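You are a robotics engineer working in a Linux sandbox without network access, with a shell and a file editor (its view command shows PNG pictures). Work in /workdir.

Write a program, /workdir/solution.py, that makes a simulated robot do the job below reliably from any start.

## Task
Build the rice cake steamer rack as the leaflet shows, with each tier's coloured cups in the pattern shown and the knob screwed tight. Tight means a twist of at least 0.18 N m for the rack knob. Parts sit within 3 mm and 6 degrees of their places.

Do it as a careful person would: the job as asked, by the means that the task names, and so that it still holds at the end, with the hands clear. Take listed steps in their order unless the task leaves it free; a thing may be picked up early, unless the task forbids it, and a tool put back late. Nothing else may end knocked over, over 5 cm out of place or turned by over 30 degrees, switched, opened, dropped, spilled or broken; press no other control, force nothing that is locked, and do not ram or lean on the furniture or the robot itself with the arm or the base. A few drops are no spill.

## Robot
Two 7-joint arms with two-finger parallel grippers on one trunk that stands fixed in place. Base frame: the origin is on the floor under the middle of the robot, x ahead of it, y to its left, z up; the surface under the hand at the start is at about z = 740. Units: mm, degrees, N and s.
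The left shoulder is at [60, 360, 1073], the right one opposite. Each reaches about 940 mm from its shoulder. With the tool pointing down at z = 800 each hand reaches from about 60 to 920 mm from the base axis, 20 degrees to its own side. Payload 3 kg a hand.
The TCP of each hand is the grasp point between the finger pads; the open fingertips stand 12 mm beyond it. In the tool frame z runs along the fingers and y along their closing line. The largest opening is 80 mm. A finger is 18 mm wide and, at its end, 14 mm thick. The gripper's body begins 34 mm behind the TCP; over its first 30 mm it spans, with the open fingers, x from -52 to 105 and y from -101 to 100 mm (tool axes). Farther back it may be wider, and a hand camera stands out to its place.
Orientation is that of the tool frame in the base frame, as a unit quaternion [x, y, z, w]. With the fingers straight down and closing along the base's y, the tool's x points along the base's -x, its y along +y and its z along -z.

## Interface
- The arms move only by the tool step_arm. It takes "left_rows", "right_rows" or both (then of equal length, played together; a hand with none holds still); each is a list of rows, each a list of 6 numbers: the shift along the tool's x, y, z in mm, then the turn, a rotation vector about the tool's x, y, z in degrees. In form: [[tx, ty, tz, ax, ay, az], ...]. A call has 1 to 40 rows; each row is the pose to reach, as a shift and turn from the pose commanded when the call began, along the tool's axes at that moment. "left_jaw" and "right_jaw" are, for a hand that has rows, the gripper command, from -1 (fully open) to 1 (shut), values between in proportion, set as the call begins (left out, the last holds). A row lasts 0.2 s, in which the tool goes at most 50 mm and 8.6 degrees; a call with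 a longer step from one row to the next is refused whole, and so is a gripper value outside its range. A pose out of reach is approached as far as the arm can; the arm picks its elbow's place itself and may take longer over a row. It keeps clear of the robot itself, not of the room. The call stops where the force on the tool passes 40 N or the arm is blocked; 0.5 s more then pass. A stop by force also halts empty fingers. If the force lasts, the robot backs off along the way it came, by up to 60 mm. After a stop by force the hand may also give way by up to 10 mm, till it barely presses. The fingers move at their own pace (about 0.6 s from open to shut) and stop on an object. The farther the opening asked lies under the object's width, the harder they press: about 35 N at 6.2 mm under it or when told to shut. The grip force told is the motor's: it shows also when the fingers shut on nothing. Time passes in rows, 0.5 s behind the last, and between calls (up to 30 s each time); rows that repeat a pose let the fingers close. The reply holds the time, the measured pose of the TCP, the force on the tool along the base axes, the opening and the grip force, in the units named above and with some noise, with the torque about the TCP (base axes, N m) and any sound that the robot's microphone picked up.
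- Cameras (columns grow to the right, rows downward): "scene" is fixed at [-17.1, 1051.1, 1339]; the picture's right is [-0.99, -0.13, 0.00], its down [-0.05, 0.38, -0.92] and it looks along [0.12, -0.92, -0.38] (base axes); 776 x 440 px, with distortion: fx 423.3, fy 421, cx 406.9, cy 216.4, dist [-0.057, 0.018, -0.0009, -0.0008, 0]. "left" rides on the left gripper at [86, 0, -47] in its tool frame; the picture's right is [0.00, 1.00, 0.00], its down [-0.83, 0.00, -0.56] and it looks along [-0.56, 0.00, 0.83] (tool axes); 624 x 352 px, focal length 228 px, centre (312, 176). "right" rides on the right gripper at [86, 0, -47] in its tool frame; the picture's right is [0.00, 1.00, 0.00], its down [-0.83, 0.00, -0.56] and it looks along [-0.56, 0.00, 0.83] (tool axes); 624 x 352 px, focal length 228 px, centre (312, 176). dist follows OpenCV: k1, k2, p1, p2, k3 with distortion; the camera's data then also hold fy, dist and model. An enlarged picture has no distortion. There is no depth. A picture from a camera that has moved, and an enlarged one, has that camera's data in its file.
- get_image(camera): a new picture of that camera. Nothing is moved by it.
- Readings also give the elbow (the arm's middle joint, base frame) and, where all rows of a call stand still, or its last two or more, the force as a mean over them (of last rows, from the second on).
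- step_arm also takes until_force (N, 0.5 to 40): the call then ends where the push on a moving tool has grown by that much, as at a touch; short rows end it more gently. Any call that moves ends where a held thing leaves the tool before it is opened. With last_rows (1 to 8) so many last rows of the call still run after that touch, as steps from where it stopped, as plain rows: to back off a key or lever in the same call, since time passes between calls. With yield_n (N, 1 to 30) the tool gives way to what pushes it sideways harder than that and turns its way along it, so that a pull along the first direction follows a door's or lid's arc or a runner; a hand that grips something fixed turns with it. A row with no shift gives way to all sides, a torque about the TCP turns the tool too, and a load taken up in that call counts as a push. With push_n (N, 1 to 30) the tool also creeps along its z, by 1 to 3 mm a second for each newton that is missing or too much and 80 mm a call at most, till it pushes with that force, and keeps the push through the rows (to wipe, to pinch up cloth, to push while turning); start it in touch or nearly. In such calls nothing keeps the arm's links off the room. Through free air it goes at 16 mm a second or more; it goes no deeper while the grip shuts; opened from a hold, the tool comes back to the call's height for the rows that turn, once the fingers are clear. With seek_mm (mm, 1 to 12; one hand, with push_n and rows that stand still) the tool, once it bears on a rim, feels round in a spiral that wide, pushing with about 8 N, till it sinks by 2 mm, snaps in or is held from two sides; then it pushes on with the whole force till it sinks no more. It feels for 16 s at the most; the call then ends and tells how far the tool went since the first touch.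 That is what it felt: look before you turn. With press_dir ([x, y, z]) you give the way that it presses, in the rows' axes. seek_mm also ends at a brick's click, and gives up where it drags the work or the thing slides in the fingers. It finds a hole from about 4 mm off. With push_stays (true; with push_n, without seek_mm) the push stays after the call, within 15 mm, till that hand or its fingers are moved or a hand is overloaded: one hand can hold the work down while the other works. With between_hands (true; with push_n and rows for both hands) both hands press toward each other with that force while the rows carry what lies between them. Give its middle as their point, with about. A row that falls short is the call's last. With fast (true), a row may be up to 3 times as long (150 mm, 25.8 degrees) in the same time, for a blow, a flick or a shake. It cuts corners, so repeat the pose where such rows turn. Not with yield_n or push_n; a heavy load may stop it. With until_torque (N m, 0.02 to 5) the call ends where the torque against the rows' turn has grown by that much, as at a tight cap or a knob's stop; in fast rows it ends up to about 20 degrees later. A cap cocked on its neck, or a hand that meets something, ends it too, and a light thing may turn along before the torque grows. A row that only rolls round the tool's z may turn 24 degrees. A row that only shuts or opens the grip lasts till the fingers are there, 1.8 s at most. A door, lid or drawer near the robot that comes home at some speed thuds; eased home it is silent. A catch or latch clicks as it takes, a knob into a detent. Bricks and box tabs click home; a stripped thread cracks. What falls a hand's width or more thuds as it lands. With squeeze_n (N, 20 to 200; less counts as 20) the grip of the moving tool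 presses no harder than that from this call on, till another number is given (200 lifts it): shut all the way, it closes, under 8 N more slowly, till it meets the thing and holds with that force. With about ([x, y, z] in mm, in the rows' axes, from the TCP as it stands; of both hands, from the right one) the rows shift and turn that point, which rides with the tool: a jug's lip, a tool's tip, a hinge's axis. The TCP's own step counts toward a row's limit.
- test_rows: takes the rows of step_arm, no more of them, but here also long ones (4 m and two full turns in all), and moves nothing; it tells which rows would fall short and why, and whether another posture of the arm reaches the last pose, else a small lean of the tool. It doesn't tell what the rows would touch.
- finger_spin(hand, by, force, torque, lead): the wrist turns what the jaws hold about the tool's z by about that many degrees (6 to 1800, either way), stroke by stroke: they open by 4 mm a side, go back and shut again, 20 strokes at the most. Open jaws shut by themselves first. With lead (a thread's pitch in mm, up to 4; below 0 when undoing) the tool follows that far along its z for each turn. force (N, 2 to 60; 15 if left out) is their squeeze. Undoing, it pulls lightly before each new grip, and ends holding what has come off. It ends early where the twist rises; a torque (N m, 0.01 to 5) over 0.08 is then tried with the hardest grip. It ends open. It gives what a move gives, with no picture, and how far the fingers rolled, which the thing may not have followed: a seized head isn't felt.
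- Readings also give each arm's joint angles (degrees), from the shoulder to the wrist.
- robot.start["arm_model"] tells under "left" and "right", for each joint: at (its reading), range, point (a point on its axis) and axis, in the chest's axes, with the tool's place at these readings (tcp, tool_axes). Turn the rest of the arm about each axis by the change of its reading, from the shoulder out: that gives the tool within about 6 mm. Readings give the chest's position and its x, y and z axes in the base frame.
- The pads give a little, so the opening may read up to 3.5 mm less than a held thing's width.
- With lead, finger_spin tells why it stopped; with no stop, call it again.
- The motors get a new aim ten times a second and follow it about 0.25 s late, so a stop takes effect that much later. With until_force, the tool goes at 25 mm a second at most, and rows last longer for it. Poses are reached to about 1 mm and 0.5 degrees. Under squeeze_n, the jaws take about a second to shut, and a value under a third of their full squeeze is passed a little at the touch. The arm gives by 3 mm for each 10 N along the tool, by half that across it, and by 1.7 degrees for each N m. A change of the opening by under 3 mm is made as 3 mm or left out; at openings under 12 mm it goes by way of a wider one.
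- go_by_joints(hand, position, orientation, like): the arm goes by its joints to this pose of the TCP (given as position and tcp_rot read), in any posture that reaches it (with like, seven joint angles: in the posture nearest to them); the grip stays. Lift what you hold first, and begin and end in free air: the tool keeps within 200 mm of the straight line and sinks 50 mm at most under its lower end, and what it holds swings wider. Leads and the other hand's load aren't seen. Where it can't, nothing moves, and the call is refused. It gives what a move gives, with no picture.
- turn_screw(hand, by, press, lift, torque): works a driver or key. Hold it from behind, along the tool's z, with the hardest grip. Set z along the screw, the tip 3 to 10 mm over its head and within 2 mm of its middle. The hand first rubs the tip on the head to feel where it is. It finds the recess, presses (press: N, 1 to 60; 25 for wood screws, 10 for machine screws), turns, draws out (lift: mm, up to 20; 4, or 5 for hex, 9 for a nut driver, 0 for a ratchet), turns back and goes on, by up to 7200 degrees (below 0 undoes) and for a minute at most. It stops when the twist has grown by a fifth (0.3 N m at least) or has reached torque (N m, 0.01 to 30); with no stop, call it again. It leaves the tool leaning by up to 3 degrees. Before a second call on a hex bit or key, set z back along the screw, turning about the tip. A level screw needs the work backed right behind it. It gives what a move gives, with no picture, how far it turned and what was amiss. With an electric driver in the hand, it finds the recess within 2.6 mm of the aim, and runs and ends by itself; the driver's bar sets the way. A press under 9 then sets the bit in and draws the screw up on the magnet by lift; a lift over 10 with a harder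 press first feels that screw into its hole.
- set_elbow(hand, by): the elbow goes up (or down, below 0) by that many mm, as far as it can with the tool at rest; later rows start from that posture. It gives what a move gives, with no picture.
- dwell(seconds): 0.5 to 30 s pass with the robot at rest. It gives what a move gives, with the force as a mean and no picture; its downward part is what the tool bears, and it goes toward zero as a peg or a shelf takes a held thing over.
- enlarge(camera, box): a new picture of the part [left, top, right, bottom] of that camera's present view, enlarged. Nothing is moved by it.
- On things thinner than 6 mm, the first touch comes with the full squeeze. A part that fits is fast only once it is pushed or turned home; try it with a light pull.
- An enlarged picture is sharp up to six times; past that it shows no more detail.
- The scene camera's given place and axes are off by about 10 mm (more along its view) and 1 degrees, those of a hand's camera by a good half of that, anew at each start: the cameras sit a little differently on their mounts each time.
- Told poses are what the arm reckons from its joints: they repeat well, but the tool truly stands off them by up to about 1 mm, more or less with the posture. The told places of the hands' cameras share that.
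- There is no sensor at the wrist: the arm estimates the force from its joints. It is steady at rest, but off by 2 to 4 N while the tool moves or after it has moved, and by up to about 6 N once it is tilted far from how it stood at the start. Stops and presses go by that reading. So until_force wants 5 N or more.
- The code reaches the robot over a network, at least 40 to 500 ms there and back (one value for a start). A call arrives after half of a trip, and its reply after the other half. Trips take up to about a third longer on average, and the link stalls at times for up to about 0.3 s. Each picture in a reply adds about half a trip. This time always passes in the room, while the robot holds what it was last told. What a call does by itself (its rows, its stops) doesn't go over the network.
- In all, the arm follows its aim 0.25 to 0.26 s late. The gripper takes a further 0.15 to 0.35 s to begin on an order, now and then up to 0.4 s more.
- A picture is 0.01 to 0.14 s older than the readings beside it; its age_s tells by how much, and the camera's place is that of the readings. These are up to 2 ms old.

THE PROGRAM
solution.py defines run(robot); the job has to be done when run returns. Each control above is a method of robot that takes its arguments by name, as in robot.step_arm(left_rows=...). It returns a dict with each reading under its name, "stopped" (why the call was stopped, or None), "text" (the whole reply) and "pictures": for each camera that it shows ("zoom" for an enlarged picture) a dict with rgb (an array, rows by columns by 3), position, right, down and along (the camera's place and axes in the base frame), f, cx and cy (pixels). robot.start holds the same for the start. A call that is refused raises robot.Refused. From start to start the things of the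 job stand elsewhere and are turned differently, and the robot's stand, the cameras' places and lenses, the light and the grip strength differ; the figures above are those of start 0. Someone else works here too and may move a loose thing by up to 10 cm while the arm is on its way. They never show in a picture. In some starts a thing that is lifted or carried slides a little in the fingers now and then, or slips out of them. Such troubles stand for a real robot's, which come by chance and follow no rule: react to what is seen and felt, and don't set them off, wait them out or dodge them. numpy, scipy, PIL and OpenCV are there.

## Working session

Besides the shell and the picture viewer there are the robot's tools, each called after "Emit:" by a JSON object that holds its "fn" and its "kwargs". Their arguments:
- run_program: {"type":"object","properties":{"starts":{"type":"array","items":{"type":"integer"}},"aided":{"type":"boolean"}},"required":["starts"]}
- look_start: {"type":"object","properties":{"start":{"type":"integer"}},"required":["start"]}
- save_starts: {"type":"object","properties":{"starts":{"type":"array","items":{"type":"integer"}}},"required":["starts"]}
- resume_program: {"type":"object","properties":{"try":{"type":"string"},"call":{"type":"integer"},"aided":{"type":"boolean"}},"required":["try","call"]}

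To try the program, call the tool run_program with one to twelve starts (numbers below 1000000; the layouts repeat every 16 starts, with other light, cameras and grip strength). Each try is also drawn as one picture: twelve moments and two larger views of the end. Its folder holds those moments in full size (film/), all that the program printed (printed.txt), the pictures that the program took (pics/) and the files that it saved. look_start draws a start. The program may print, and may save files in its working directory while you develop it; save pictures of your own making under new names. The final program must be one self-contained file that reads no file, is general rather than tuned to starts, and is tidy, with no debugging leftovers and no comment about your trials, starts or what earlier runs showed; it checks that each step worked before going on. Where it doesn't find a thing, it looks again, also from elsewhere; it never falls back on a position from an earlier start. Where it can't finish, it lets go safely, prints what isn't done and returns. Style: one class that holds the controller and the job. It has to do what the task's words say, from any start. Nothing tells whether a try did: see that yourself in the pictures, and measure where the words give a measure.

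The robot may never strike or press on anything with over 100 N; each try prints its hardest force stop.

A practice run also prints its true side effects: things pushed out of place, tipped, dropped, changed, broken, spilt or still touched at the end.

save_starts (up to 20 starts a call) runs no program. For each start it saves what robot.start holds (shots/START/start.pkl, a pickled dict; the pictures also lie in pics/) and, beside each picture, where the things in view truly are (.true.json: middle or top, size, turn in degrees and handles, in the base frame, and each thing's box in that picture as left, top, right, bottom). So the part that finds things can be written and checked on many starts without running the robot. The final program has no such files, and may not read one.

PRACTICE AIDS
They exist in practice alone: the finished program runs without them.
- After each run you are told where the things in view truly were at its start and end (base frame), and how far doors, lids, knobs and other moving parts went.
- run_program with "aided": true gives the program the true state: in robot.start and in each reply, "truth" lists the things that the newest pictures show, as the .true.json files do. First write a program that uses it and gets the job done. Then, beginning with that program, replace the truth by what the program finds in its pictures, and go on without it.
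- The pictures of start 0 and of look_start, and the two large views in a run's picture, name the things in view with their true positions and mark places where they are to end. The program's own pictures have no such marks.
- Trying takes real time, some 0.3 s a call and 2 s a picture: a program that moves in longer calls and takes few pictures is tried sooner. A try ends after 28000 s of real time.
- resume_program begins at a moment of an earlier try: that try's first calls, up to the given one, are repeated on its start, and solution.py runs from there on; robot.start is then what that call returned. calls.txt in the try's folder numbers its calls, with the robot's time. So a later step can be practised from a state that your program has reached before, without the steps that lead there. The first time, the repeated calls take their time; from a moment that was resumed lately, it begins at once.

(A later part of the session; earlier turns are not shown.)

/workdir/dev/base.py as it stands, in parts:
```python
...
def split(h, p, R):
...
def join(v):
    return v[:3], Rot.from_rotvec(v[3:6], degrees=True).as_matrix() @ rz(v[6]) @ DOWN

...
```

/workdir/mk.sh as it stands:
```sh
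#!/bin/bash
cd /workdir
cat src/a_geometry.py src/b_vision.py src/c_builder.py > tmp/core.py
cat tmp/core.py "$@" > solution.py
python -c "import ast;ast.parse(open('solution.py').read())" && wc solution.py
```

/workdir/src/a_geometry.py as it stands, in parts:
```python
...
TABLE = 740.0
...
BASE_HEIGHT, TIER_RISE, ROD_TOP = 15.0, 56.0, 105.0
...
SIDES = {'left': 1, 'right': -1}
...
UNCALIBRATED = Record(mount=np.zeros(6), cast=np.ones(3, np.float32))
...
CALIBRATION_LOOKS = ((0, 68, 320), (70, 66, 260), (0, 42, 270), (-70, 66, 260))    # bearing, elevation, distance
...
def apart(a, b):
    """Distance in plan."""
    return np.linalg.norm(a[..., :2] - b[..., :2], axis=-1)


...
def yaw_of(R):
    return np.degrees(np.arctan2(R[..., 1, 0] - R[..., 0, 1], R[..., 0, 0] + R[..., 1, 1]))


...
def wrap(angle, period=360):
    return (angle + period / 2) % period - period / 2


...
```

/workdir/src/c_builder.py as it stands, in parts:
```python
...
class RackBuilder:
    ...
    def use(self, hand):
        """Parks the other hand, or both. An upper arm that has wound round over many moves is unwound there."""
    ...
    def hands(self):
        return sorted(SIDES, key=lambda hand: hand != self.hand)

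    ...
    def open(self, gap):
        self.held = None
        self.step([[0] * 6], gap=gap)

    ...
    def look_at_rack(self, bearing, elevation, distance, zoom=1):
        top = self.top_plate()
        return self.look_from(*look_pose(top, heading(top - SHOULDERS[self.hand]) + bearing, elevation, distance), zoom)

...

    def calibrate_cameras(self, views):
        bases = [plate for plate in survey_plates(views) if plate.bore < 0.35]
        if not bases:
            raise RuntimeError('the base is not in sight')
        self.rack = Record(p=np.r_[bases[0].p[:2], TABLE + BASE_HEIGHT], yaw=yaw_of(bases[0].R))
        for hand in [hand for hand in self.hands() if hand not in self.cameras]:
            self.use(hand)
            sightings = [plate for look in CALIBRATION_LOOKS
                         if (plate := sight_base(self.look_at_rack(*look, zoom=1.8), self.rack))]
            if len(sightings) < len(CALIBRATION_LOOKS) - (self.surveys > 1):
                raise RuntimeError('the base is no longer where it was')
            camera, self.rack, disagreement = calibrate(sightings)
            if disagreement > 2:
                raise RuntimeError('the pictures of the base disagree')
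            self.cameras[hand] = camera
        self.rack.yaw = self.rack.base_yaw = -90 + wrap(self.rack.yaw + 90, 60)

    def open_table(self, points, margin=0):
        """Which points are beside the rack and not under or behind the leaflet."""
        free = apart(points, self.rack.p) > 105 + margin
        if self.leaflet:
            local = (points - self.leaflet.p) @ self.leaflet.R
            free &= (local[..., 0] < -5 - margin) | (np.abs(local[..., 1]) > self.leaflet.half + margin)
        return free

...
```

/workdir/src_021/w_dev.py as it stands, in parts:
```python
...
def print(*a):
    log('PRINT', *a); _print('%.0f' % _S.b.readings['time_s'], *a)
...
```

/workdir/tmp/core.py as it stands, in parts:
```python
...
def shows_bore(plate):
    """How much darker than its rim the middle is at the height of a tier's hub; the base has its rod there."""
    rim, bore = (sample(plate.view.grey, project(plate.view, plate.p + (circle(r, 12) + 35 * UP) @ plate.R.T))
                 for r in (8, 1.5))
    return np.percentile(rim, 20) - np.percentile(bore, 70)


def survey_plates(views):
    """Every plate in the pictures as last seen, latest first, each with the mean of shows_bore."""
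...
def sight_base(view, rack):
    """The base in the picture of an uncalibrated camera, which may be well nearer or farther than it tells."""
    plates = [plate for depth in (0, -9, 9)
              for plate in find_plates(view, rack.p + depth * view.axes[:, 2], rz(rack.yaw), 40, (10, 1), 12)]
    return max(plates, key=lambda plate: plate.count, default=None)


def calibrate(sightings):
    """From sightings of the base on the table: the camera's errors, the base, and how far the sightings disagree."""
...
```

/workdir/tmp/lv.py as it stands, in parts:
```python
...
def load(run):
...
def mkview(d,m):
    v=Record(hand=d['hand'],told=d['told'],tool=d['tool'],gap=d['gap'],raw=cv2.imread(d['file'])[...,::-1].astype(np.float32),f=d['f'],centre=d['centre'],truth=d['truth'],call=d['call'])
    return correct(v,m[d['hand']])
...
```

```bash
cd /workdir && sed -n 361,700p src/c_builder.py
```

```text
        if self.tier.filled:
            screwed_down = self.sits(views, self.knob, THREAD)
            self.knob.filled = self.screwed > 0 or screwed_down or self.sits(views, self.knob)
            self.tight = self.tight and screwed_down
        return views

    def inspect(self):
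        filled = [seat for seat in self.seats if seat.filled]
        self.check_seats()
        for seat in filled:
            if not seat.filled:
                raise RuntimeError(f'a {seat.kind} is not in its place')

    # ------------------------------------------------------------ planning

    def obstacles(self, leaving_out=()):
        parts = [part for part in self.loose if all(np.linalg.norm(part.p - other.p) > 15 for other in leaving_out)]
        parts += [self.part_in(seat) for seat in self.seats if seat.filled]
        parts.append(Record(kind='base', p=self.rack.p + (KINDS['base'].length / 2 - BASE_HEIGHT) * UP, R=LEVEL))
        return np.vstack([COLUMNS, *map(points_of, parts)] + ([self.leaflet.face] if self.leaflet else []))

    def best_pose(self, hand, hold, target, gap, obstacles, extra=0.0):
        """The easiest pose in which a hand has this hold of a part at the target; the part may be spun about its axis."""
        R = target.R @ rz(SPINS) @ hold.R.T
        p, boxes = target.p - R @ hold.p, hand_boxes(gap)
        reaches = np.array([reach(hand, p + height * UP, R) for height in (0, 60, max(TABLE + 180 - target.p[2], 0))])
        near, far, twist, lean = reaches.min(0), reaches.max(0), np.abs(posture(hand, p, R)[:, 5]), tilt_of(R @ DOWN)
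        lowest, bend, across = p[:, 2] - depth_below(R, boxes), wrist_bend(hand, p, R), wrist_room(hand, p, R)
        strains = [(270 - near) / 25, (far - 670) / 20, (twist / 110) ** 2, lean / 22, (5 - bend) / 12, (285 - across) / 15,
                   (TABLE + BOARD + 5 - lowest) / 4]
        cost = extra + (np.maximum(strains, 0) ** 2).sum(0)
        floor = min(TABLE + BOARD + 1, points_of(target)[:, 2].min() - 1)
        ok = (near > 215) & (far < 715) & (twist < 140) & (lean < 75) & (bend > -24) & (across > 235) & (lowest > floor)
        room, away = np.zeros(len(p)), apart(obstacles, target.p)
        room[ok] = clearance(p[ok], R[ok], boxes, obstacles[(away > 6) & (away < 320)])     # the rod goes inside a part
        cost = np.where(room > 0.4, cost + (np.maximum(14 - room, 0) / 5) ** 2, np.inf)
        for other, q, Q in self.unreached:
            cost += ((other == hand) & (apart(p, q) < 70)) * (5 + 20 * (angle_between(R, Q) < 30))
        if hand == self.hand and apart(self.pose()[0], target.p) < 40:
            cost += angle_between(R, self.pose()[1]) / 10
        best = cost.argmin()
        return Record(p=p[best], R=R[best], cost=cost[best])

    def plan(self, parts, targets):
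        """The hand, hold and part for the easiest way to bring one of the parts to one of the targets, if there is any."""
        shape = KINDS[parts[0].kind]
        if parts[0].kind == 'spacer':
            parts = parts + [changed(part, R=part.R @ ry(180)) for part in parts]
        at_target, at_part = self.obstacles(parts), [self.obstacles([part]) for part in parts]
        best = Record(cost=np.inf)
        for hand in self.hands():
            for hold in holds_of(parts[0].kind):
                change = 2.5 * (hand != self.hand) + hold.cost
                put = min((self.best_pose(hand, hold, target, shape.release, at_target).cost for target in targets), default=np.inf)
                for part, obstacles in zip(parts, at_part) if change + put < best.cost else ():
                    for gap in (shape.open, shape.open - 7):
                        take = self.best_pose(hand, hold, part, gap, obstacles, extra=4.0 * (gap < shape.open))
                        if change + put + take.cost < best.cost:
                            best = Record(hand=hand, hold=hold, part=part, gap=gap, cost=change + put + take.cost)
        return best if best.cost < np.inf else None

    def plan_aside(self, parts):
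        return self.plan(parts, self.free_targets(parts[0].kind)) if parts and parts[0].kind != 'tier' else None

    def target_for(self, seat):
        """Where the part for a seat is let go."""
        part = self.part_in(seat)
        return changed(part, p=part.p + SPACER_SLIDE * (seat is self.spacer) * UP)

    def free_targets(self, kind):
        """Flat, free places near the rack to stand a part on."""
        spots, rough = self.spots
        cost = np.where(self.vacant(spots, 50), rough + 1e-4 * apart(spots, self.rack.p), np.inf)
        targets = []
        while len(targets) < 6 and cost.min() < np.inf:
            spot = spots[cost.argmin()]
            cost[apart(spots, spot) < 70] = np.inf
            targets.append(Record(kind=kind, p=spot + KINDS[kind].length / 2 * UP, R=LEVEL))
        return targets

    def pose_over(self, seat, hold):
        askew = 30.0 * (SPINS % 60 > 0) * (seat is self.tier and hold is self.held)
        pose = self.best_pose(self.hand, hold, self.target_for(seat), KINDS[seat.kind].release, self.obstacles(), askew)
        if pose.cost == np.inf:
            raise RuntimeError(f'the {seat.kind} cannot be put in place as it is held')
        return pose.p, pose.R

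    # ------------------------------------------------------------ handling

    def fill(self, seat):
        """Brings a part to the seat.

        One that cannot go there in one grip is first stood on the table, as is one astray on the rack or in the way.
        """
        for _ in range(8):
            astray = [part for part in self.loose if apart(part.p, self.rack.p) < 100][:1]
            wanted = [part for part in self.loose if (part.kind, part.colour) == (seat.kind, seat.colour)]
            parts = astray or (wanted if seat.kind == 'cup' else wanted[:1])
            if not parts:
                raise RuntimeError(f"no {' '.join(filter(None, (seat.colour, seat.kind)))} is in sight and in reach")
            direct = None if astray else self.plan(parts, [self.target_for(seat)])
            neighbours = [part for part in self.loose if part.kind == 'cup' and 15 < apart(part.p, parts[0].p) < 90]
            plan = direct or self.plan_aside(parts) or self.plan_aside(neighbours)
            if not plan:
                self.give_up_on(parts[0])
                continue
            self.use(plan.hand)
            if direct and seat is self.tier:
                self.hover_over(seat, plan.hold)        # once held, the tier hides the base
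            if self.pick(plan):
                if direct:
                    return self.place(seat)
                self.put_down()
        raise RuntimeError(f'the {seat.kind} would not go to its place')

    def grasp_pose(self, plan, part):
        """The pose that grips the part, with the place from which the fingers come down on it."""
        pose = self.best_pose(self.hand, plan.hold, part, plan.gap, self.obstacles([part]))
        return changed(pose, hover=pose.p + 55 * unit(UP - pose.R[2, 1] * pose.R[:, 1]))

    def pick(self, plan):
        """Takes the planned part; gives False, with nothing touched, if things there are not as they were."""
        part, grasp = plan.part, self.grasp_pose(plan, plan.part)
        if grasp.cost == np.inf:
            return False
        self.travel(grasp.hover, grasp.R, gap=plan.gap)
        views = [self.look()]
        crowded = self.notice_newcomers(views[0], part)
        fit = refit_resting(views, part)
        if fit.quality > 0.4 and not crowded:
            self.move(grasp.hover, grasp.R)
            views.append(self.look(1 if part.kind == 'tier' else 2, fit.p))
            fit = refit_resting(views, changed(fit, R=part.R))
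        if fit.quality < 0.5:
            self.give_up_on(part)
            return False
        self.forget(part)
        self.loose.insert(0, fit)
        grasp = self.grasp_pose(plan, fit)
        if crowded or grasp.cost == np.inf:
            return False
        if angle_between(grasp.R, self.pose()[1]) > 25:
            self.travel(grasp.hover, grasp.R)
        self.settle(grasp.hover, grasp.R, 1.0)
        if not self.touch(grasp.p, grasp.R):
            self.settle(grasp.p, grasp.R, 0.5)
        elif np.linalg.norm(self.pose()[0] - grasp.p) > 5:
            raise RuntimeError(f'the hand met something on its way to the {part.kind}')
        p, R = self.pose()
        self.shut(part.kind)
        self.forget(fit)
        self.origin = fit
        self.held = changed(fit, p=((fit.p - p) @ R) * [1, 0, 1], R=R.T @ fit.R if part.kind == 'tier' else plan.hold.R)
        self.rise()
        return True

    def measure_hold(self, view):
        fit = refit_held(view, self.held)
        if fit.quality > 0.45:
            self.held = fit

    def carried(self):
        """The held part in the base frame."""
        p, R = self.pose()
        return changed(self.held, p=p + R @ self.held.p, R=R @ self.held.R)

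    def hover_over(self, seat, hold):
        """Brings the hand over a seat and measures the rack from there, or else from the side; gives the picture."""
        self.travel(*self.pose_over(seat, hold))
        view = self.look()
        if not (self.held and seat is self.tier) and not self.track_rack(view, 14):
            self.find_rack()
            self.travel(*self.pose_over(seat, hold if not self.held else self.held))
            view = self.look()
        return view

    def place(self, seat):
        for _ in range(3):
            self.measure_hold(self.hover_over(seat, self.held))
            p, R = self.pose_over(seat, self.held)
            if angle_between(R, self.pose()[1]) > 12:
                continue
            if (self.lower_into_ring if seat.kind == 'cup' else self.lower_onto_rod)(seat, p, R):
                break
        else:
            raise RuntimeError(f'the {seat.kind} did not go home')
        self.open(KINDS[seat.kind].release)
        seat.filled = True
        self.rise()
        if seat.kind == 'cup':
            view = self.look()
            self.track_rack(view, 14)
            if not self.sits([view], seat):
                self.inspect()

    def lower_into_ring(self, seat, p, R):
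        """Lowers the held cup; tells whether its foot is down in the ring. On the ring's edge it would turn in the pads."""
        self.settle(*self.lifted(p, R), 2.0)
        self.settle(p + 22 * UP, R, 0.5)
        self.touch(p + 0.3 * UP, R)
        self.measure_hold(self.look())
        cup, ideal = self.carried(), self.part_in(seat)
        return bool(apart(foot_of(cup), ideal.p) < 3.5 and cup.p[2] < ideal.p[2] + 3 and tilt_of(cup.R) < 8)

    def lower_onto_rod(self, seat, p, R):
        """Threads the held part onto the rod, feeling for it if the part lands on its top; tells whether it went home."""
        meeting = p + (self.rack.p[2] + ROD_TOP - foot_of(self.target_for(seat))[2]) * UP

        def sunk(depth, step):
            met = self.touch(np.r_[self.pose()[0][:2], meeting[2] - depth], R, step)
            return meeting[2] - self.pose()[0][2], met

        self.settle(*self.lifted(p, R), 2.0)
        self.settle(meeting + 5 * UP, R)
        if sunk(5.5, 2)[0] < 3.5:
            self.step([[0] * 6] * 3, push_n=8, seek_mm=4, press_dir=(-UP @ self.pose()[1]).tolist())
            if meeting[2] - self.pose()[0][2] < 3.5:
                return False
        home = meeting[2] - p[2]
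        depth, met = sunk(home + 5 * (seat is not self.spacer), 4)
        return abs(depth - home) < 3.5 and (met or seat is self.spacer)

    def put_down(self):
        """Stands the held part on a free place; the tier goes back to where it lay."""
        kind = self.held.kind
        self.rise()
        self.measure_hold(self.look())
        obstacles, targets = self.obstacles(), [self.origin] if kind == 'tier' else self.free_targets(kind) or [self.origin]
        poses = [self.best_pose(self.hand, self.held, target, KINDS[kind].release, obstacles, k / 2) for k, target in enumerate(targets)]
        pose = min(poses, key=lambda pose: pose.cost)
        if pose.cost == np.inf:
            R = rz(heading(targets[0].p - SHOULDERS[self.hand])) @ DOWN
            pose = Record(p=np.r_[targets[0].p[:2], TABLE + depth_below(R, hand_boxes(64, self.held))], R=R)
        self.travel(pose.p, pose.R)
        self.touch(pose.p - 6 * UP, pose.R)
        self.loose.append(self.carried())
        self.open(KINDS[kind].release)
        self.rise()

    def let_go(self):
        if self.held:
            self.put_down()
        elif self.reading('gripper_force') > 5:
            self.open(self.reading('finger_gap') + 10)
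        self.rise()

    # ------------------------------------------------------------ turning things on the rod

    def straddle(self, kind, height, twist):
        """Brings the open fingers straight down round a part on the rod; gives the pose."""
        self.use(min(SIDES, key=lambda hand: abs(reach(hand, self.rack.p + height * UP, DOWN) - 480) + 100 * (hand != self.hand)))
        R = rz(middle_yaw(self.hand, heading(self.rack.p - SHOULDERS[self.hand])) + twist) @ DOWN
        self.travel(self.rack.p + height * UP, R, gap=KINDS[kind].release)
        if not self.track_rack(self.look(), 14):
            raise RuntimeError('the rack is no longer where it was')
        p = self.rack.p + height * UP
        self.settle(*self.lifted(p, R), 1.0)
        if self.touch(p, R):
            raise RuntimeError(f'the hand met something on its way to the {kind}')
        self.settle(p, R)
        return p, R

    def align_tier(self):
        """Turns the tier by its hub till its rings are over those of the base."""
        for _ in range(3):
            if abs(wrap(self.rack.yaw - self.rack.base_yaw, 60)) < 2.5:
                return
            self.straddle('tier', self.tier.offset[2] + KINDS['tier'].grip + 2, 0)
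            self.shut('tier')
            skew = wrap(self.rack.yaw - self.rack.base_yaw, 60)
            self.roll(skew, 3)
            self.rack.yaw -= skew
            self.open(KINDS['tier'].release)
            self.inspect()
        raise RuntimeError('the tier would not line up with the base')

    def press(self, force):
        """Presses down on what the fingers grip, so that the rack does not turn on the table."""
        depth = np.clip((force - self.reading('ft_force')[2]) / 1.9, -16, 16)
        self.step([[0, 0, share * depth, 0, 0, 0] for share in (0.5, 1, 1)])

    def nudge(self, depth=0.0):
        """Turns the hand on by a little; gives the torque read, which any move leaves off by some 0.1 N m."""
        self.step([[0, 0, share * depth, 0, 0, share * NUDGE] for share in (0.5, 1)])
        return self.reading('moment')[2]

    def screw_knob(self):
        """Runs the knob down its thread in long strokes, then nips it up. Only a torque felt there counts as tight."""
        p, R = self.straddle('knob', self.knob.offset[2] + KINDS['knob'].grip - THREAD / 2, STROKE / 2)
        idle = np.mean([self.nudge() for _ in range(14)])
        for _ in range(24):
            self.roll(self.twist() - STROKE / 2, 22)
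            self.settle(p, R, 0.5)
            self.shut('knob')
            start, to_go = self.twist(), 360 * THREAD_TURNS - self.screwed
            if to_go > -10:
                self.press(18)
                self.roll(min(to_go + 25, STROKE), 12, until_torque=0.3)
            else:
                torque = self.nip_up(idle)
                self.tight = bool(torque > TIGHT)
                print(f'The knob takes {torque:.2f} N m.')
            self.screwed += start - self.twist()
            self.press(0)
            self.open(KINDS['knob'].release)
            if self.tight:
                return self.rise()
        raise RuntimeError('the knob does not come tight')

    def nip_up(self, idle):
        """Turns the knob on in small steps, never back, till it is tight; gives the mean torque of the last steps.

        The hand follows the fingers down where they slip, so that the press stays.
        """
        self.press(11)
        torques, slip = [], 0.0
        while len(torques) < 6 or len(torques) < 12 and np.mean(torques[-6:]) <= TIGHT:
            height = self.pose()[0][2]
            torques.append(self.nudge(slip) - idle)
            slip = height - self.pose()[0][2]
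        return np.mean(torques[-6:])


def run(robot):
    RackBuilder(robot).run()
```

```bash
cd /workdir && cat tmp/cal3.py; cat tmp/lv.py; cat tmp/lu.py; cat src/w_dev.py; ls runs | tail -30
```

```text
from lv import *
runs=[r.split('/')[-1] for r in sorted(glob.glob('/workdir/runs/019_*')+glob.glob('/workdir/runs/020_*'))][int(sys.argv[1])::2]
rng=np.random.default_rng(int(sys.argv[1]))
for run in runs:
    V,m=load(run); out=[]
    T=[t for d in V[:8] for t in d['truth'] if 'rack base' in t['name']][0]
    for k in range(3):
        E={h:(rng.uniform(-1,1,3)*[7,8,14],rng.uniform(-.8,.8,3)) for h in SIDES}
        def mk(d):
            v=mkview(d,m); e,r=E[d['hand']]; ax=v.axes@turned(-r)
            v.told=(v.eye-ax@e,ax); return correct(v,UNCALIBRATED)
        out.append(' '.join('%s%.2f'%('B' if apart(p.p,np.array(T['centre']))<40 else 't',p.bore) for p in survey_plates([mk(d) for d in V[:8]])))
    D=[d for d in V[8:34] if 400<d['f']<420][-8:]
    S=[sight_base(mkview(d,m),Record(p=np.r_[true_of(d,'base',None,np.zeros(3))['centre'][:2],755.],yaw=T['yaw'])) for d in D]
    print(run[-2:],' | '.join(out),' close',' '.join('%.2f'%shows_bore(s) for s in S if s),flush=True)
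import pickle,glob,numpy as np,cv2,sys
sys.path.insert(0,'/workdir/tmp')
from core import *
np.set_printoptions(precision=1,suppress=True,linewidth=200)
def load(run):
    V,m=pickle.load(open(f'/workdir/runs/{run}/views.pkl','rb'))
    F=[x for x in sorted(glob.glob(f'/workdir/runs/{run}/pics/*.png'),key=lambda x:int(x.split('/')[-1].split('_')[0])) if '/000_' not in x]
    assert len(F)==len(V),(len(F),len(V))
    for d,f in zip(V,F): d['file']=f
    for h in m:
        if not isinstance(m[h],Record):
            m[h]=Record(mount=m[h],cast=np.ones(3,np.float32))
            m[h].cast=colour_cast([Record(view=mkview(d,m),p=np.r_[true_of(d,'base',None,np.zeros(3))['centre'][:2],755]) for d in V[8:16] if d['hand']==h])
    return V,m
def mkview(d,m):
    v=Record(hand=d['hand'],told=d['told'],tool=d['tool'],gap=d['gap'],raw=cv2.imread(d['file'])[...,::-1].astype(np.float32),f=d['f'],centre=d['centre'],truth=d['truth'],call=d['call'])
    return correct(v,m[d['hand']])
def true_of(d,kind,colour,p):
    c=[t for t in d['truth'] if {'base':'rack base'}.get(kind,kind) in t['name'] and (not colour or colour in t['name']) and 'yaw' in t]
    return min(c,key=lambda t:np.linalg.norm(np.array(t['centre'])-p)) if c else None
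def draw(v,part,scale=3,box=None,col=(0,0,255)):
    im=cv2.resize(np.clip(v.rgb[...,::-1],0,255).astype(np.uint8),None,fx=scale,fy=scale,interpolation=cv2.INTER_CUBIC)
    for q,c in part:
        pts=outline(q,v.eye)[0]; ok=in_sight(v,pts)
        for (x,y) in (project(v,pts[ok])+.5)*scale: cv2.circle(im,(int(x),int(y)),1,c,-1)
    if box is not None: im=im[box[1]*scale:box[3]*scale,box[0]*scale:box[2]*scale]
    return im
"""load an unaided run: views by call number"""
import sys,glob,json,cv2
sys.path.insert(0,'/workdir/tmp')
from core import *
np.set_printoptions(precision=1,suppress=True,linewidth=200)
def files(run):
    F=[x for x in sorted(glob.glob(f'/workdir/runs/{run}/pics/*.png'),key=lambda x:int(x.split('/')[-1].split('_')[0])) if '/000_' not in x]
    C=[int(l.split()[0]) for l in open(f'/workdir/runs/{run}/calls.txt') if l.split()[-1] in('get_image','enlarge')]
    assert len(F)==len(C),(len(F),len(C))
    return dict(zip(C,F))
def pic(f):
    d=json.load(open(f[:-3]+'json')); d['rgb']=cv2.imread(f)[...,::-1]; return d
def view(f,hand,cam=UNCALIBRATED,gap=80):
    p=pic(f); told=camera_pose(p)
    M=np.array([[0,1,0],[-.83,0,-.56],[-.56,0,.83]]).T; u,_,v=np.linalg.svd(M); M=u@v
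    R=told[1]@M.T
    v=Record(hand=hand,told=told,tool=(told[0]-R@CAMERA,R),gap=gap,raw=np.asarray(p['rgb'],np.float32),f=p['f'],centre=np.array([p['cx'],p['cy']])-.5)
    return correct(v,cam)


# ======== development wrapper (not part of the final program)
import pickle, time, traceback
np.set_printoptions(precision=1, suppress=True, linewidth=220)
_LOG, _VIEWS, _S = [], [], Record(truth=[], calls=0, b=None)
def log(*a):
    _LOG.append('%6.1f #%d ' % (_S.b.readings['time_s'], _S.calls) + ' '.join('%.2f' % x if isinstance(x, (float, np.floating)) else str(x) for x in a))
class Proxy:
    def __init__(s, r): s._r = r; s.start = r.start; s.Refused = r.Refused
    def __getattr__(s, n):
        def f(**k):
            _S.calls += 1
            rep = getattr(s._r, n)(**k)
            if n in ('get_image', 'enlarge'): _S.truth = rep.get('truth') or []
            else:
                extra = [l for l in rep['text'].split('\n') if l and not l.startswith(('left_', 'right_', 'time', 'chest', 'left joints', 'right joints', 'head pan'))]
                h = _S.b.hand
                if extra or rep['stopped']: log('   reply', h, rep[h + '_position'], rep[h + '_ft_force'], rep[h + '_finger_gap'], str(extra)[:330], (rep['stopped'] or '')[:60])
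            return rep
        return f
def tr(kind, p, colour=None):
    c = [t for t in _S.truth if {'base': 'rack base'}.get(kind, kind) in t['name'] and (not colour or colour in t['name']) and 'yaw' in t]
    if not c: return 'T?'
    t = min(c, key=lambda t: np.linalg.norm(np.array(t['centre']) - p))
    return 'err%s T.tilt%d T.yaw%d' % (p - t['centre'], t['tilt'], t['yaw'])
def show(q): return '%s %s %s tilt%.1f q%.2f' % (q.colour or '', q.kind, q.p, tilt_of(q.R), getattr(q, 'quality', -1))
def hook(name, after=None, before=None):
    f = getattr(RackBuilder, name)
    def g(s, *a, **k):
        if before: before(s, *a, **k)
        r = f(s, *a, **k)
        if after: after(s, r, *a, **k)
        return r
    setattr(RackBuilder, name, g)
def _look(s, v, *a, **k):
    v.call = _S.calls
    _VIEWS.append(dict(call=_S.calls, hand=v.hand, told=v.told, tool=v.tool, gap=v.gap, f=v.f, centre=v.centre, truth=_S.truth, held=s.held and vars(s.held).copy(), time=s.readings['time_s']))
hook('look', _look)
def _survey(s, r):
    log('SURVEY', s.surveys, 'rack', s.rack.p, s.rack.yaw, 'leaflet', s.leaflet and (s.leaflet.p, round(s.leaflet.half)), 'mounts', {h: (c.mount, c.cast.round(2).tolist()) for h, c in s.cameras.items()})
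    seen = {(t['name'], tuple(t['centre'])): t for v in _VIEWS[-20:] for t in v['truth'] if 'centre' in t}
    keep, _S.truth = _S.truth, list(seen.values())
    for q in s.loose: log('    ', show(q), 'm%.2f' % q.merit, tr(q.kind, q.p, q.colour))
    _S.truth = keep
hook('survey', _survey)
hook('plan', lambda s, r, parts, t: log('PLAN', len(t), r and (r.hand, show(r.part), 'pitch %.0f' % np.degrees(np.arctan2(r.hold.R[0, 2], -r.hold.R[2, 2])), r.gap, round(r.cost, 1))))
hook('track_rack', lambda s, r, v, rad: log('  track', r, rad, s.rack.p, s.rack.yaw, s.rack.base_yaw, tr('tier', s.top_plate() + 16 * UP) if s.tier.filled else tr('base', s.rack.p + 45 * UP)))
hook('shut', lambda s, r, k: log('  shut', k, s.reading('position'), s.reading('finger_gap'), s.reading('gripper_force')))
hook('measure_hold', lambda s, r, v: log('  hold', s.held.p, s.held.R[:, 2].round(3).tolist(), s.reading('finger_gap'), show(s.carried()), tr(s.held.kind, s.carried().p, s.held.colour)), lambda s, v: log('  hold before', s.held.p, s.held.R[:, 2].round(3).tolist()))
hook('sits', lambda s, r, v, seat, *a: seat.filled and log('  sits', r, seat.colour, seat.ring, 'off', _S.fit.p - s.part_in(seat).p))
hook('lower_into_ring', lambda s, r, seat, p, R: log('  ring', r, s.pose()[0] - p, 'foot', foot_of(s.carried()) - foot_of(s.part_in(seat)), 'tilt', tilt_of(s.carried().R), s.reading('ft_force'), 'joints', np.round(s.reading('joint angles'))))
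hook('lower_onto_rod', lambda s, r, seat, p, R: log('  ROD', seat.kind, r, s.pose()[0] - p, s.reading('ft_force')))
hook('press', lambda s, r, f: log('  press', f, s.reading('position'), s.reading('ft_force'), 'Mz', s.reading('moment')[2]))
hook('roll', lambda s, r, a, st, **k: log('  roll', float(a), 'twist', posture(s.hand, *s.pose())[5], s.reading('ft_force'), 'Mz', s.reading('moment')[2]))
hook('nip_up', lambda s, r, idle: log('  NIP', r, 'idle', idle, 'grip', s.reading('gripper_force'), s.reading('position'), s.reading('ft_force'), ' '.join('%.2f' % (m - idle) for m in _S.mz[1:])), lambda s, idle: setattr(_S, 'mz', []))
_S.mz = []
hook('step', lambda s, r, *a, **k: _S.mz.append(s.reading('moment')[2]))
hook('notice_newcomers', lambda s, r, v, p: r and log('  NEWCOMER', show(s.loose[-1]), tr('cup', s.loose[-1].p, s.loose[-1].colour)))
hook('travel', lambda s, r, *a, **k: abs(s.reading('joint angles')[2]) > 35 and log('  JOINTS', s.hand, s.pose()[0], np.round(s.reading('joint angles')), s.reading('elbow')))
_refit = refit
def refit(views, part, slack):
    r = _S.fit = _refit(views, part, slack)
    if slack != (1.5, 1.5, 6) and (r.quality > 0.3 or slack not in ((4, 3, 5), (4, .5, .2))): log('    fit', len(views), slack, show(r), tr(r.kind, r.p, r.colour))
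    return r
def undo_test(b):
    if not b.tight: return
    b.straddle('knob', b.knob.offset[2] + KINDS['knob'].grip - THREAD / 2, 0)
    b.shut('knob'); b.press(27); out = [b.reading('moment')[2]]
    for a in [-1] * 8 + [-5] * 4:
        b.step([[0, 0, 0, 0, 0, a]] * 3); out.append(b.reading('moment')[2])
    log('UNDO', out); b.press(0); b.open(48); b.rise()
_print = print
def print(*a):
    log('PRINT', *a); _print('%.0f' % _S.b.readings['time_s'], *a)
def run(robot):
    b = _S.b = RackBuilder(Proxy(robot)); t0 = time.time()
    try:
        b.run()
        if 'after_run' in globals(): after_run(b)
    except Exception:
        _print(traceback.format_exc()[-900:]); _LOG.append(traceback.format_exc())
    finally:
        open('dev.txt', 'w').write('\n'.join(_LOG) + '\n')
        pickle.dump((_VIEWS, {h: c for h, c in b.cameras.items()}), open('views.pkl', 'wb'))
        _print('real %.0f s, %d calls' % (time.time() - t0, _S.calls))
020_start52
020_start54
020_start55
020_start57
020_start58
020_start59
020_start61
020_start62
020_start69
020_start76
021_start200
021_start217
021_start234
021_start251
021_start268
021_start285
021_start302
021_start319
021_start336
021_start353
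021_start372
021_start391
022_start217
022_start234
022_start336
022_start391
022_start403
022_start422
022_start437
022_start450
```

```bash
cd /workdir && python - <<'E'
import re
p='src/c_builder.py'; s=open(p).read()
old=s[s.index("    def calibrate_cameras(self, views):"):s.index("    def open_table(self, points")]
new='''    def calibrate_cameras(self, views):
        places = [Record(p=np.r_[plate.p[:2], TABLE + BASE_HEIGHT], yaw=yaw_of(plate.R))
                  for plate in sorted(survey_plates(views), key=lambda plate: plate.bore)]
        for hand in [hand for hand in self.hands() if hand not in self.cameras]:
            self.use(hand)
            camera, self.rack, disagreement = calibrate(self.find_base(places))
            if disagreement > 2:
                raise RuntimeError('the pictures of the base disagree')
            self.cameras[hand], places = camera, [self.rack]
        self.rack.yaw = self.rack.base_yaw = -90 + wrap(self.rack.yaw + 90, 60)

    def find_base(self, places):
        """Close sightings of the base: the first plate at one of the places that does not show the tier's bore."""
        for place in places:
            self.rack = place
            sightings = [plate for look in CALIBRATION_LOOKS
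                         if (plate := sight_base(self.look_at_rack(*look, zoom=1.8), place))]
            enough = len(sightings) >= len(CALIBRATION_LOOKS) - (self.surveys > 1)
            if enough and np.mean([shows_bore(plate) for plate in sightings]) < 0.35:
                return sightings
        raise RuntimeError('the base is not in sight')

'''
s=s.replace(old,new); open(p,'w').write(s)
E
./mk.sh src/w_dev.py; cd tmp; cat > cal4.py <<'E'
from lv import *
runs=[r.split('/')[-1] for r in sorted(glob.glob('/workdir/runs/022_*'))]
for run in runs:
    V,m=load(run)
    U={h:UNCALIBRATED for h in SIDES}
    P=sorted(survey_plates([mkview(d,U) for d in V[:8]]),key=lambda p:p.bore)
    T=[t for d in V[:8] for t in d['truth'] if 'rack base' in t['name']][0]
    out=' '.join('%s%.2f'%('B' if apart(p.p,np.array(T['centre']))<40 else 't',p.bore) for p in P)
    D=[d for d in V[8:34] if 400<d['f']<420][:8]
    res=[]
    for p in P:
        S=[sight_base(mkview(d,U),Record(p=np.r_[p.p[:2],755.],yaw=yaw_of(p.R))) for d in D]
        res.append(' '.join('%.2f'%shows_bore(s) for s in S if s))
    print(run,out,'| close',res,flush=True)
E
python cal4.py
```

```text
 1513  9646 77094 solution.py
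022_start217 B0.04 t1.04 | close ['-0.07 -0.00 -0.14 -0.14 -0.07 -0.05 -0.39 0.05', '']
022_start234 B-0.15 t0.31 | close ['', '1.31 2.17 0.24 1.08 0.74 1.16 0.06 0.90']
022_start336 B-0.12 t0.84 | close ['-0.47 -0.19 -0.16 0.06 -0.07 -0.55 -0.24 0.50', '-0.01']
022_start391 B-0.15 t0.95 | close ['-0.31 -0.23 -0.03 -0.19 0.00 -0.54 -0.30 0.01', '1.35 -0.19']
022_start403 B-0.22 t2.04 | close ['-0.51 -0.29 -0.26 0.06 -0.01 -0.51 -0.08 0.14', '-0.05']
022_start422 B-0.10 t0.96 | close ['-0.14 0.05 -0.14 -0.06 -0.03 -0.15 -0.39 -0.20', '-0.24']
022_start437 B-0.19 t0.96 | close ['-0.18 -0.04 -0.27 -0.20 -0.22 -0.31 -0.39 -0.28', '-0.46']
022_start450 B0.02 t1.66 | close ['-0.10 -0.08 -0.41 -0.10 -0.09 -0.09 -0.44 0.05', '0.80 0.70 0.19']
```

```bash
cd /workdir && ./mk.sh && ls runs/021_start336 runs/022_start336 | head -30; cat tmp/sum.py; cat tmp/ends.py; grep -h "NIP" runs/022_*/dev.txt | cut -c1-200
```

```text
 1427  8939 71125 solution.py
runs/021_start336:
calls.txt
film
film.png
pics
printed.txt
solution.py

runs/022_start336:
calls.txt
dev.txt
film
film.png
pics
printed.txt
solution.py
views.pkl
import sys,glob,pickle,re
sys.path.insert(0,'/workdir/tmp')
from core import *
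def final(V):
    T={}
    for v in V[-2:]:
        for t in v['truth']:
            if 'yaw' in t: T[t['name'],tuple(t['centre'])]=t
    return list(T.values())
for run in sorted(glob.glob('/workdir/runs/%s_*'%sys.argv[1])):
    L=open(run+'/dev.txt').read().split('\n'); V,c=pickle.load(open(run+'/views.pkl','rb'))
    rel=[]
    for v in V:
        k=[t for t in v['truth'] if 'knob' in t['name']]; b=[t for t in v['truth'] if 'rack base' in t['name']]
        if k and b and 855<k[0]['centre'][2]<870 and not v['held']: rel.append((k[0]['yaw']-b[0]['yaw'],b[0]['yaw'],k[0]['centre'][2]))
    print(run.split('/')[-1],'dKnob %.0f dBase %.0f z %.0f'%(wrap(rel[-1][0]-rel[0][0]),wrap(rel[-1][1]-rel[0][1]),rel[-1][2]) if rel else '', 't',L[-2][:6])
    for l in L:
        if 'PRINT' in l and 'is built' not in l or 'crack' in l or 'thud' in l or 'Traceback' in l or 'Error' in l: print('     ',l[:150])
        if 'NIP' in l:
            v=[float(x) for x in l.split(']')[-1].split()]; print('      NIP',' '.join(l.split()[3:8]),'n',len(v),'last6 %.2f'%np.mean(v[-6:]))
import glob,sys,cv2,numpy as np
tiles=[]
for r in sorted(glob.glob('/workdir/runs/%s_*'%sys.argv[1])):
    F=sorted(glob.glob(r+'/pics/*.png'),key=lambda x:int(x.split('/')[-1].split('_')[0]))
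    im=cv2.imread(F[-1])[66:256,192:432]; im=cv2.resize(np.clip(im*(150/np.percentile(im,70)),0,255).astype(np.uint8),None,fx=1.6,fy=1.6,interpolation=cv2.INTER_CUBIC)
    cv2.putText(im,r.split('start')[1],(3,22),0,.7,(0,0,255),2); tiles.append(im)
while len(tiles)%4: tiles.append(0*tiles[0])
cv2.imwrite('/workdir/tmp/ends.png',np.vstack([np.hstack(tiles[i:i+4]) for i in range(0,len(tiles),4)]))
 872.5 #545   NIP 0.29 idle 0.08 grip 43.80 [589.1, -166.5, 876.4] [-1.7, 0.9, 13.5] 0.11 0.32 0.43 0.39 0.33 0.17
 967.9 #545   NIP 0.41 idle 0.07 grip 36.80 [576.6, -172.3, 875.8] [-1.4, -1.5, 12.6] 0.36 0.59 0.37 0.33 0.40 0.38
 921.0 #616   NIP 0.32 idle -0.01 grip 35.00 [480.3, 71.8, 875.8] [1.4, -0.5, 9.4] 0.25 0.24 0.18 0.46 0.46 0.31
 793.2 #517   NIP 0.30 idle 0.02 grip 26.10 [575.0, -76.2, 875.3] [-1.6, 3.2, 12.0] 0.15 0.39 0.33 0.34 0.26 0.36
 853.1 #509   NIP 0.49 idle -0.11 grip 31.70 [559.0, 61.1, 875.3] [0.4, 0.5, 9.5] 0.46 0.42 0.62 0.59 0.40 0.45
 854.4 #502   NIP 0.24 idle 0.03 grip 39.30 [580.5, 30.2, 875.8] [-0.6, 0.5, 8.0] 0.21 0.36 0.00 0.27 0.38 0.23
 805.0 #548   NIP 0.38 idle -0.15 grip 37.00 [576.3, -102.5, 875.2] [-0.6, -1.0, 10.9] 0.32 0.33 0.31 0.38 0.40 0.57
```

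```bash
cd /workdir && python tmp/sum.py 022 2>&1 | grep start; python tmp/sum.py 020 2>&1 | grep start
```

```text
022_start217 dKnob -34 dBase -6 z 861 t  887.8
022_start234  t 1742.4
022_start336 dKnob -35 dBase -6 z 861 t  984.4
022_start391 dKnob -32 dBase -2 z 861 t  933.7
022_start403 dKnob -33 dBase -9 z 861 t  806.7
022_start422 dKnob -33 dBase -8 z 861 t  867.0
022_start437 dKnob -31 dBase -11 z 861 t  870.6
022_start450 dKnob -32 dBase -1 z 861 t  821.7
020_start50 dKnob -31 dBase -6 z 861 t  901.7
020_start51 dKnob -32 dBase -4 z 861 t  842.0
020_start52 dKnob -30 dBase 2 z 861 t 1002.6
020_start54 dKnob -31 dBase 0 z 861 t  812.6
020_start55 dKnob -34 dBase 0 z 861 t  840.0
020_start57 dKnob -33 dBase -4 z 861 t  911.2
020_start58 dKnob -32 dBase -2 z 861 t  873.4
020_start59 dKnob -33 dBase -2 z 861 t  791.5
020_start61 dKnob -33 dBase -8 z 861 t  982.0
020_start62 dKnob -30 dBase -2 z 861 t 1101.3
020_start69 dKnob -34 dBase -7 z 861 t  955.3
020_start76 dKnob -31 dBase -1 z 861 t  982.2
```

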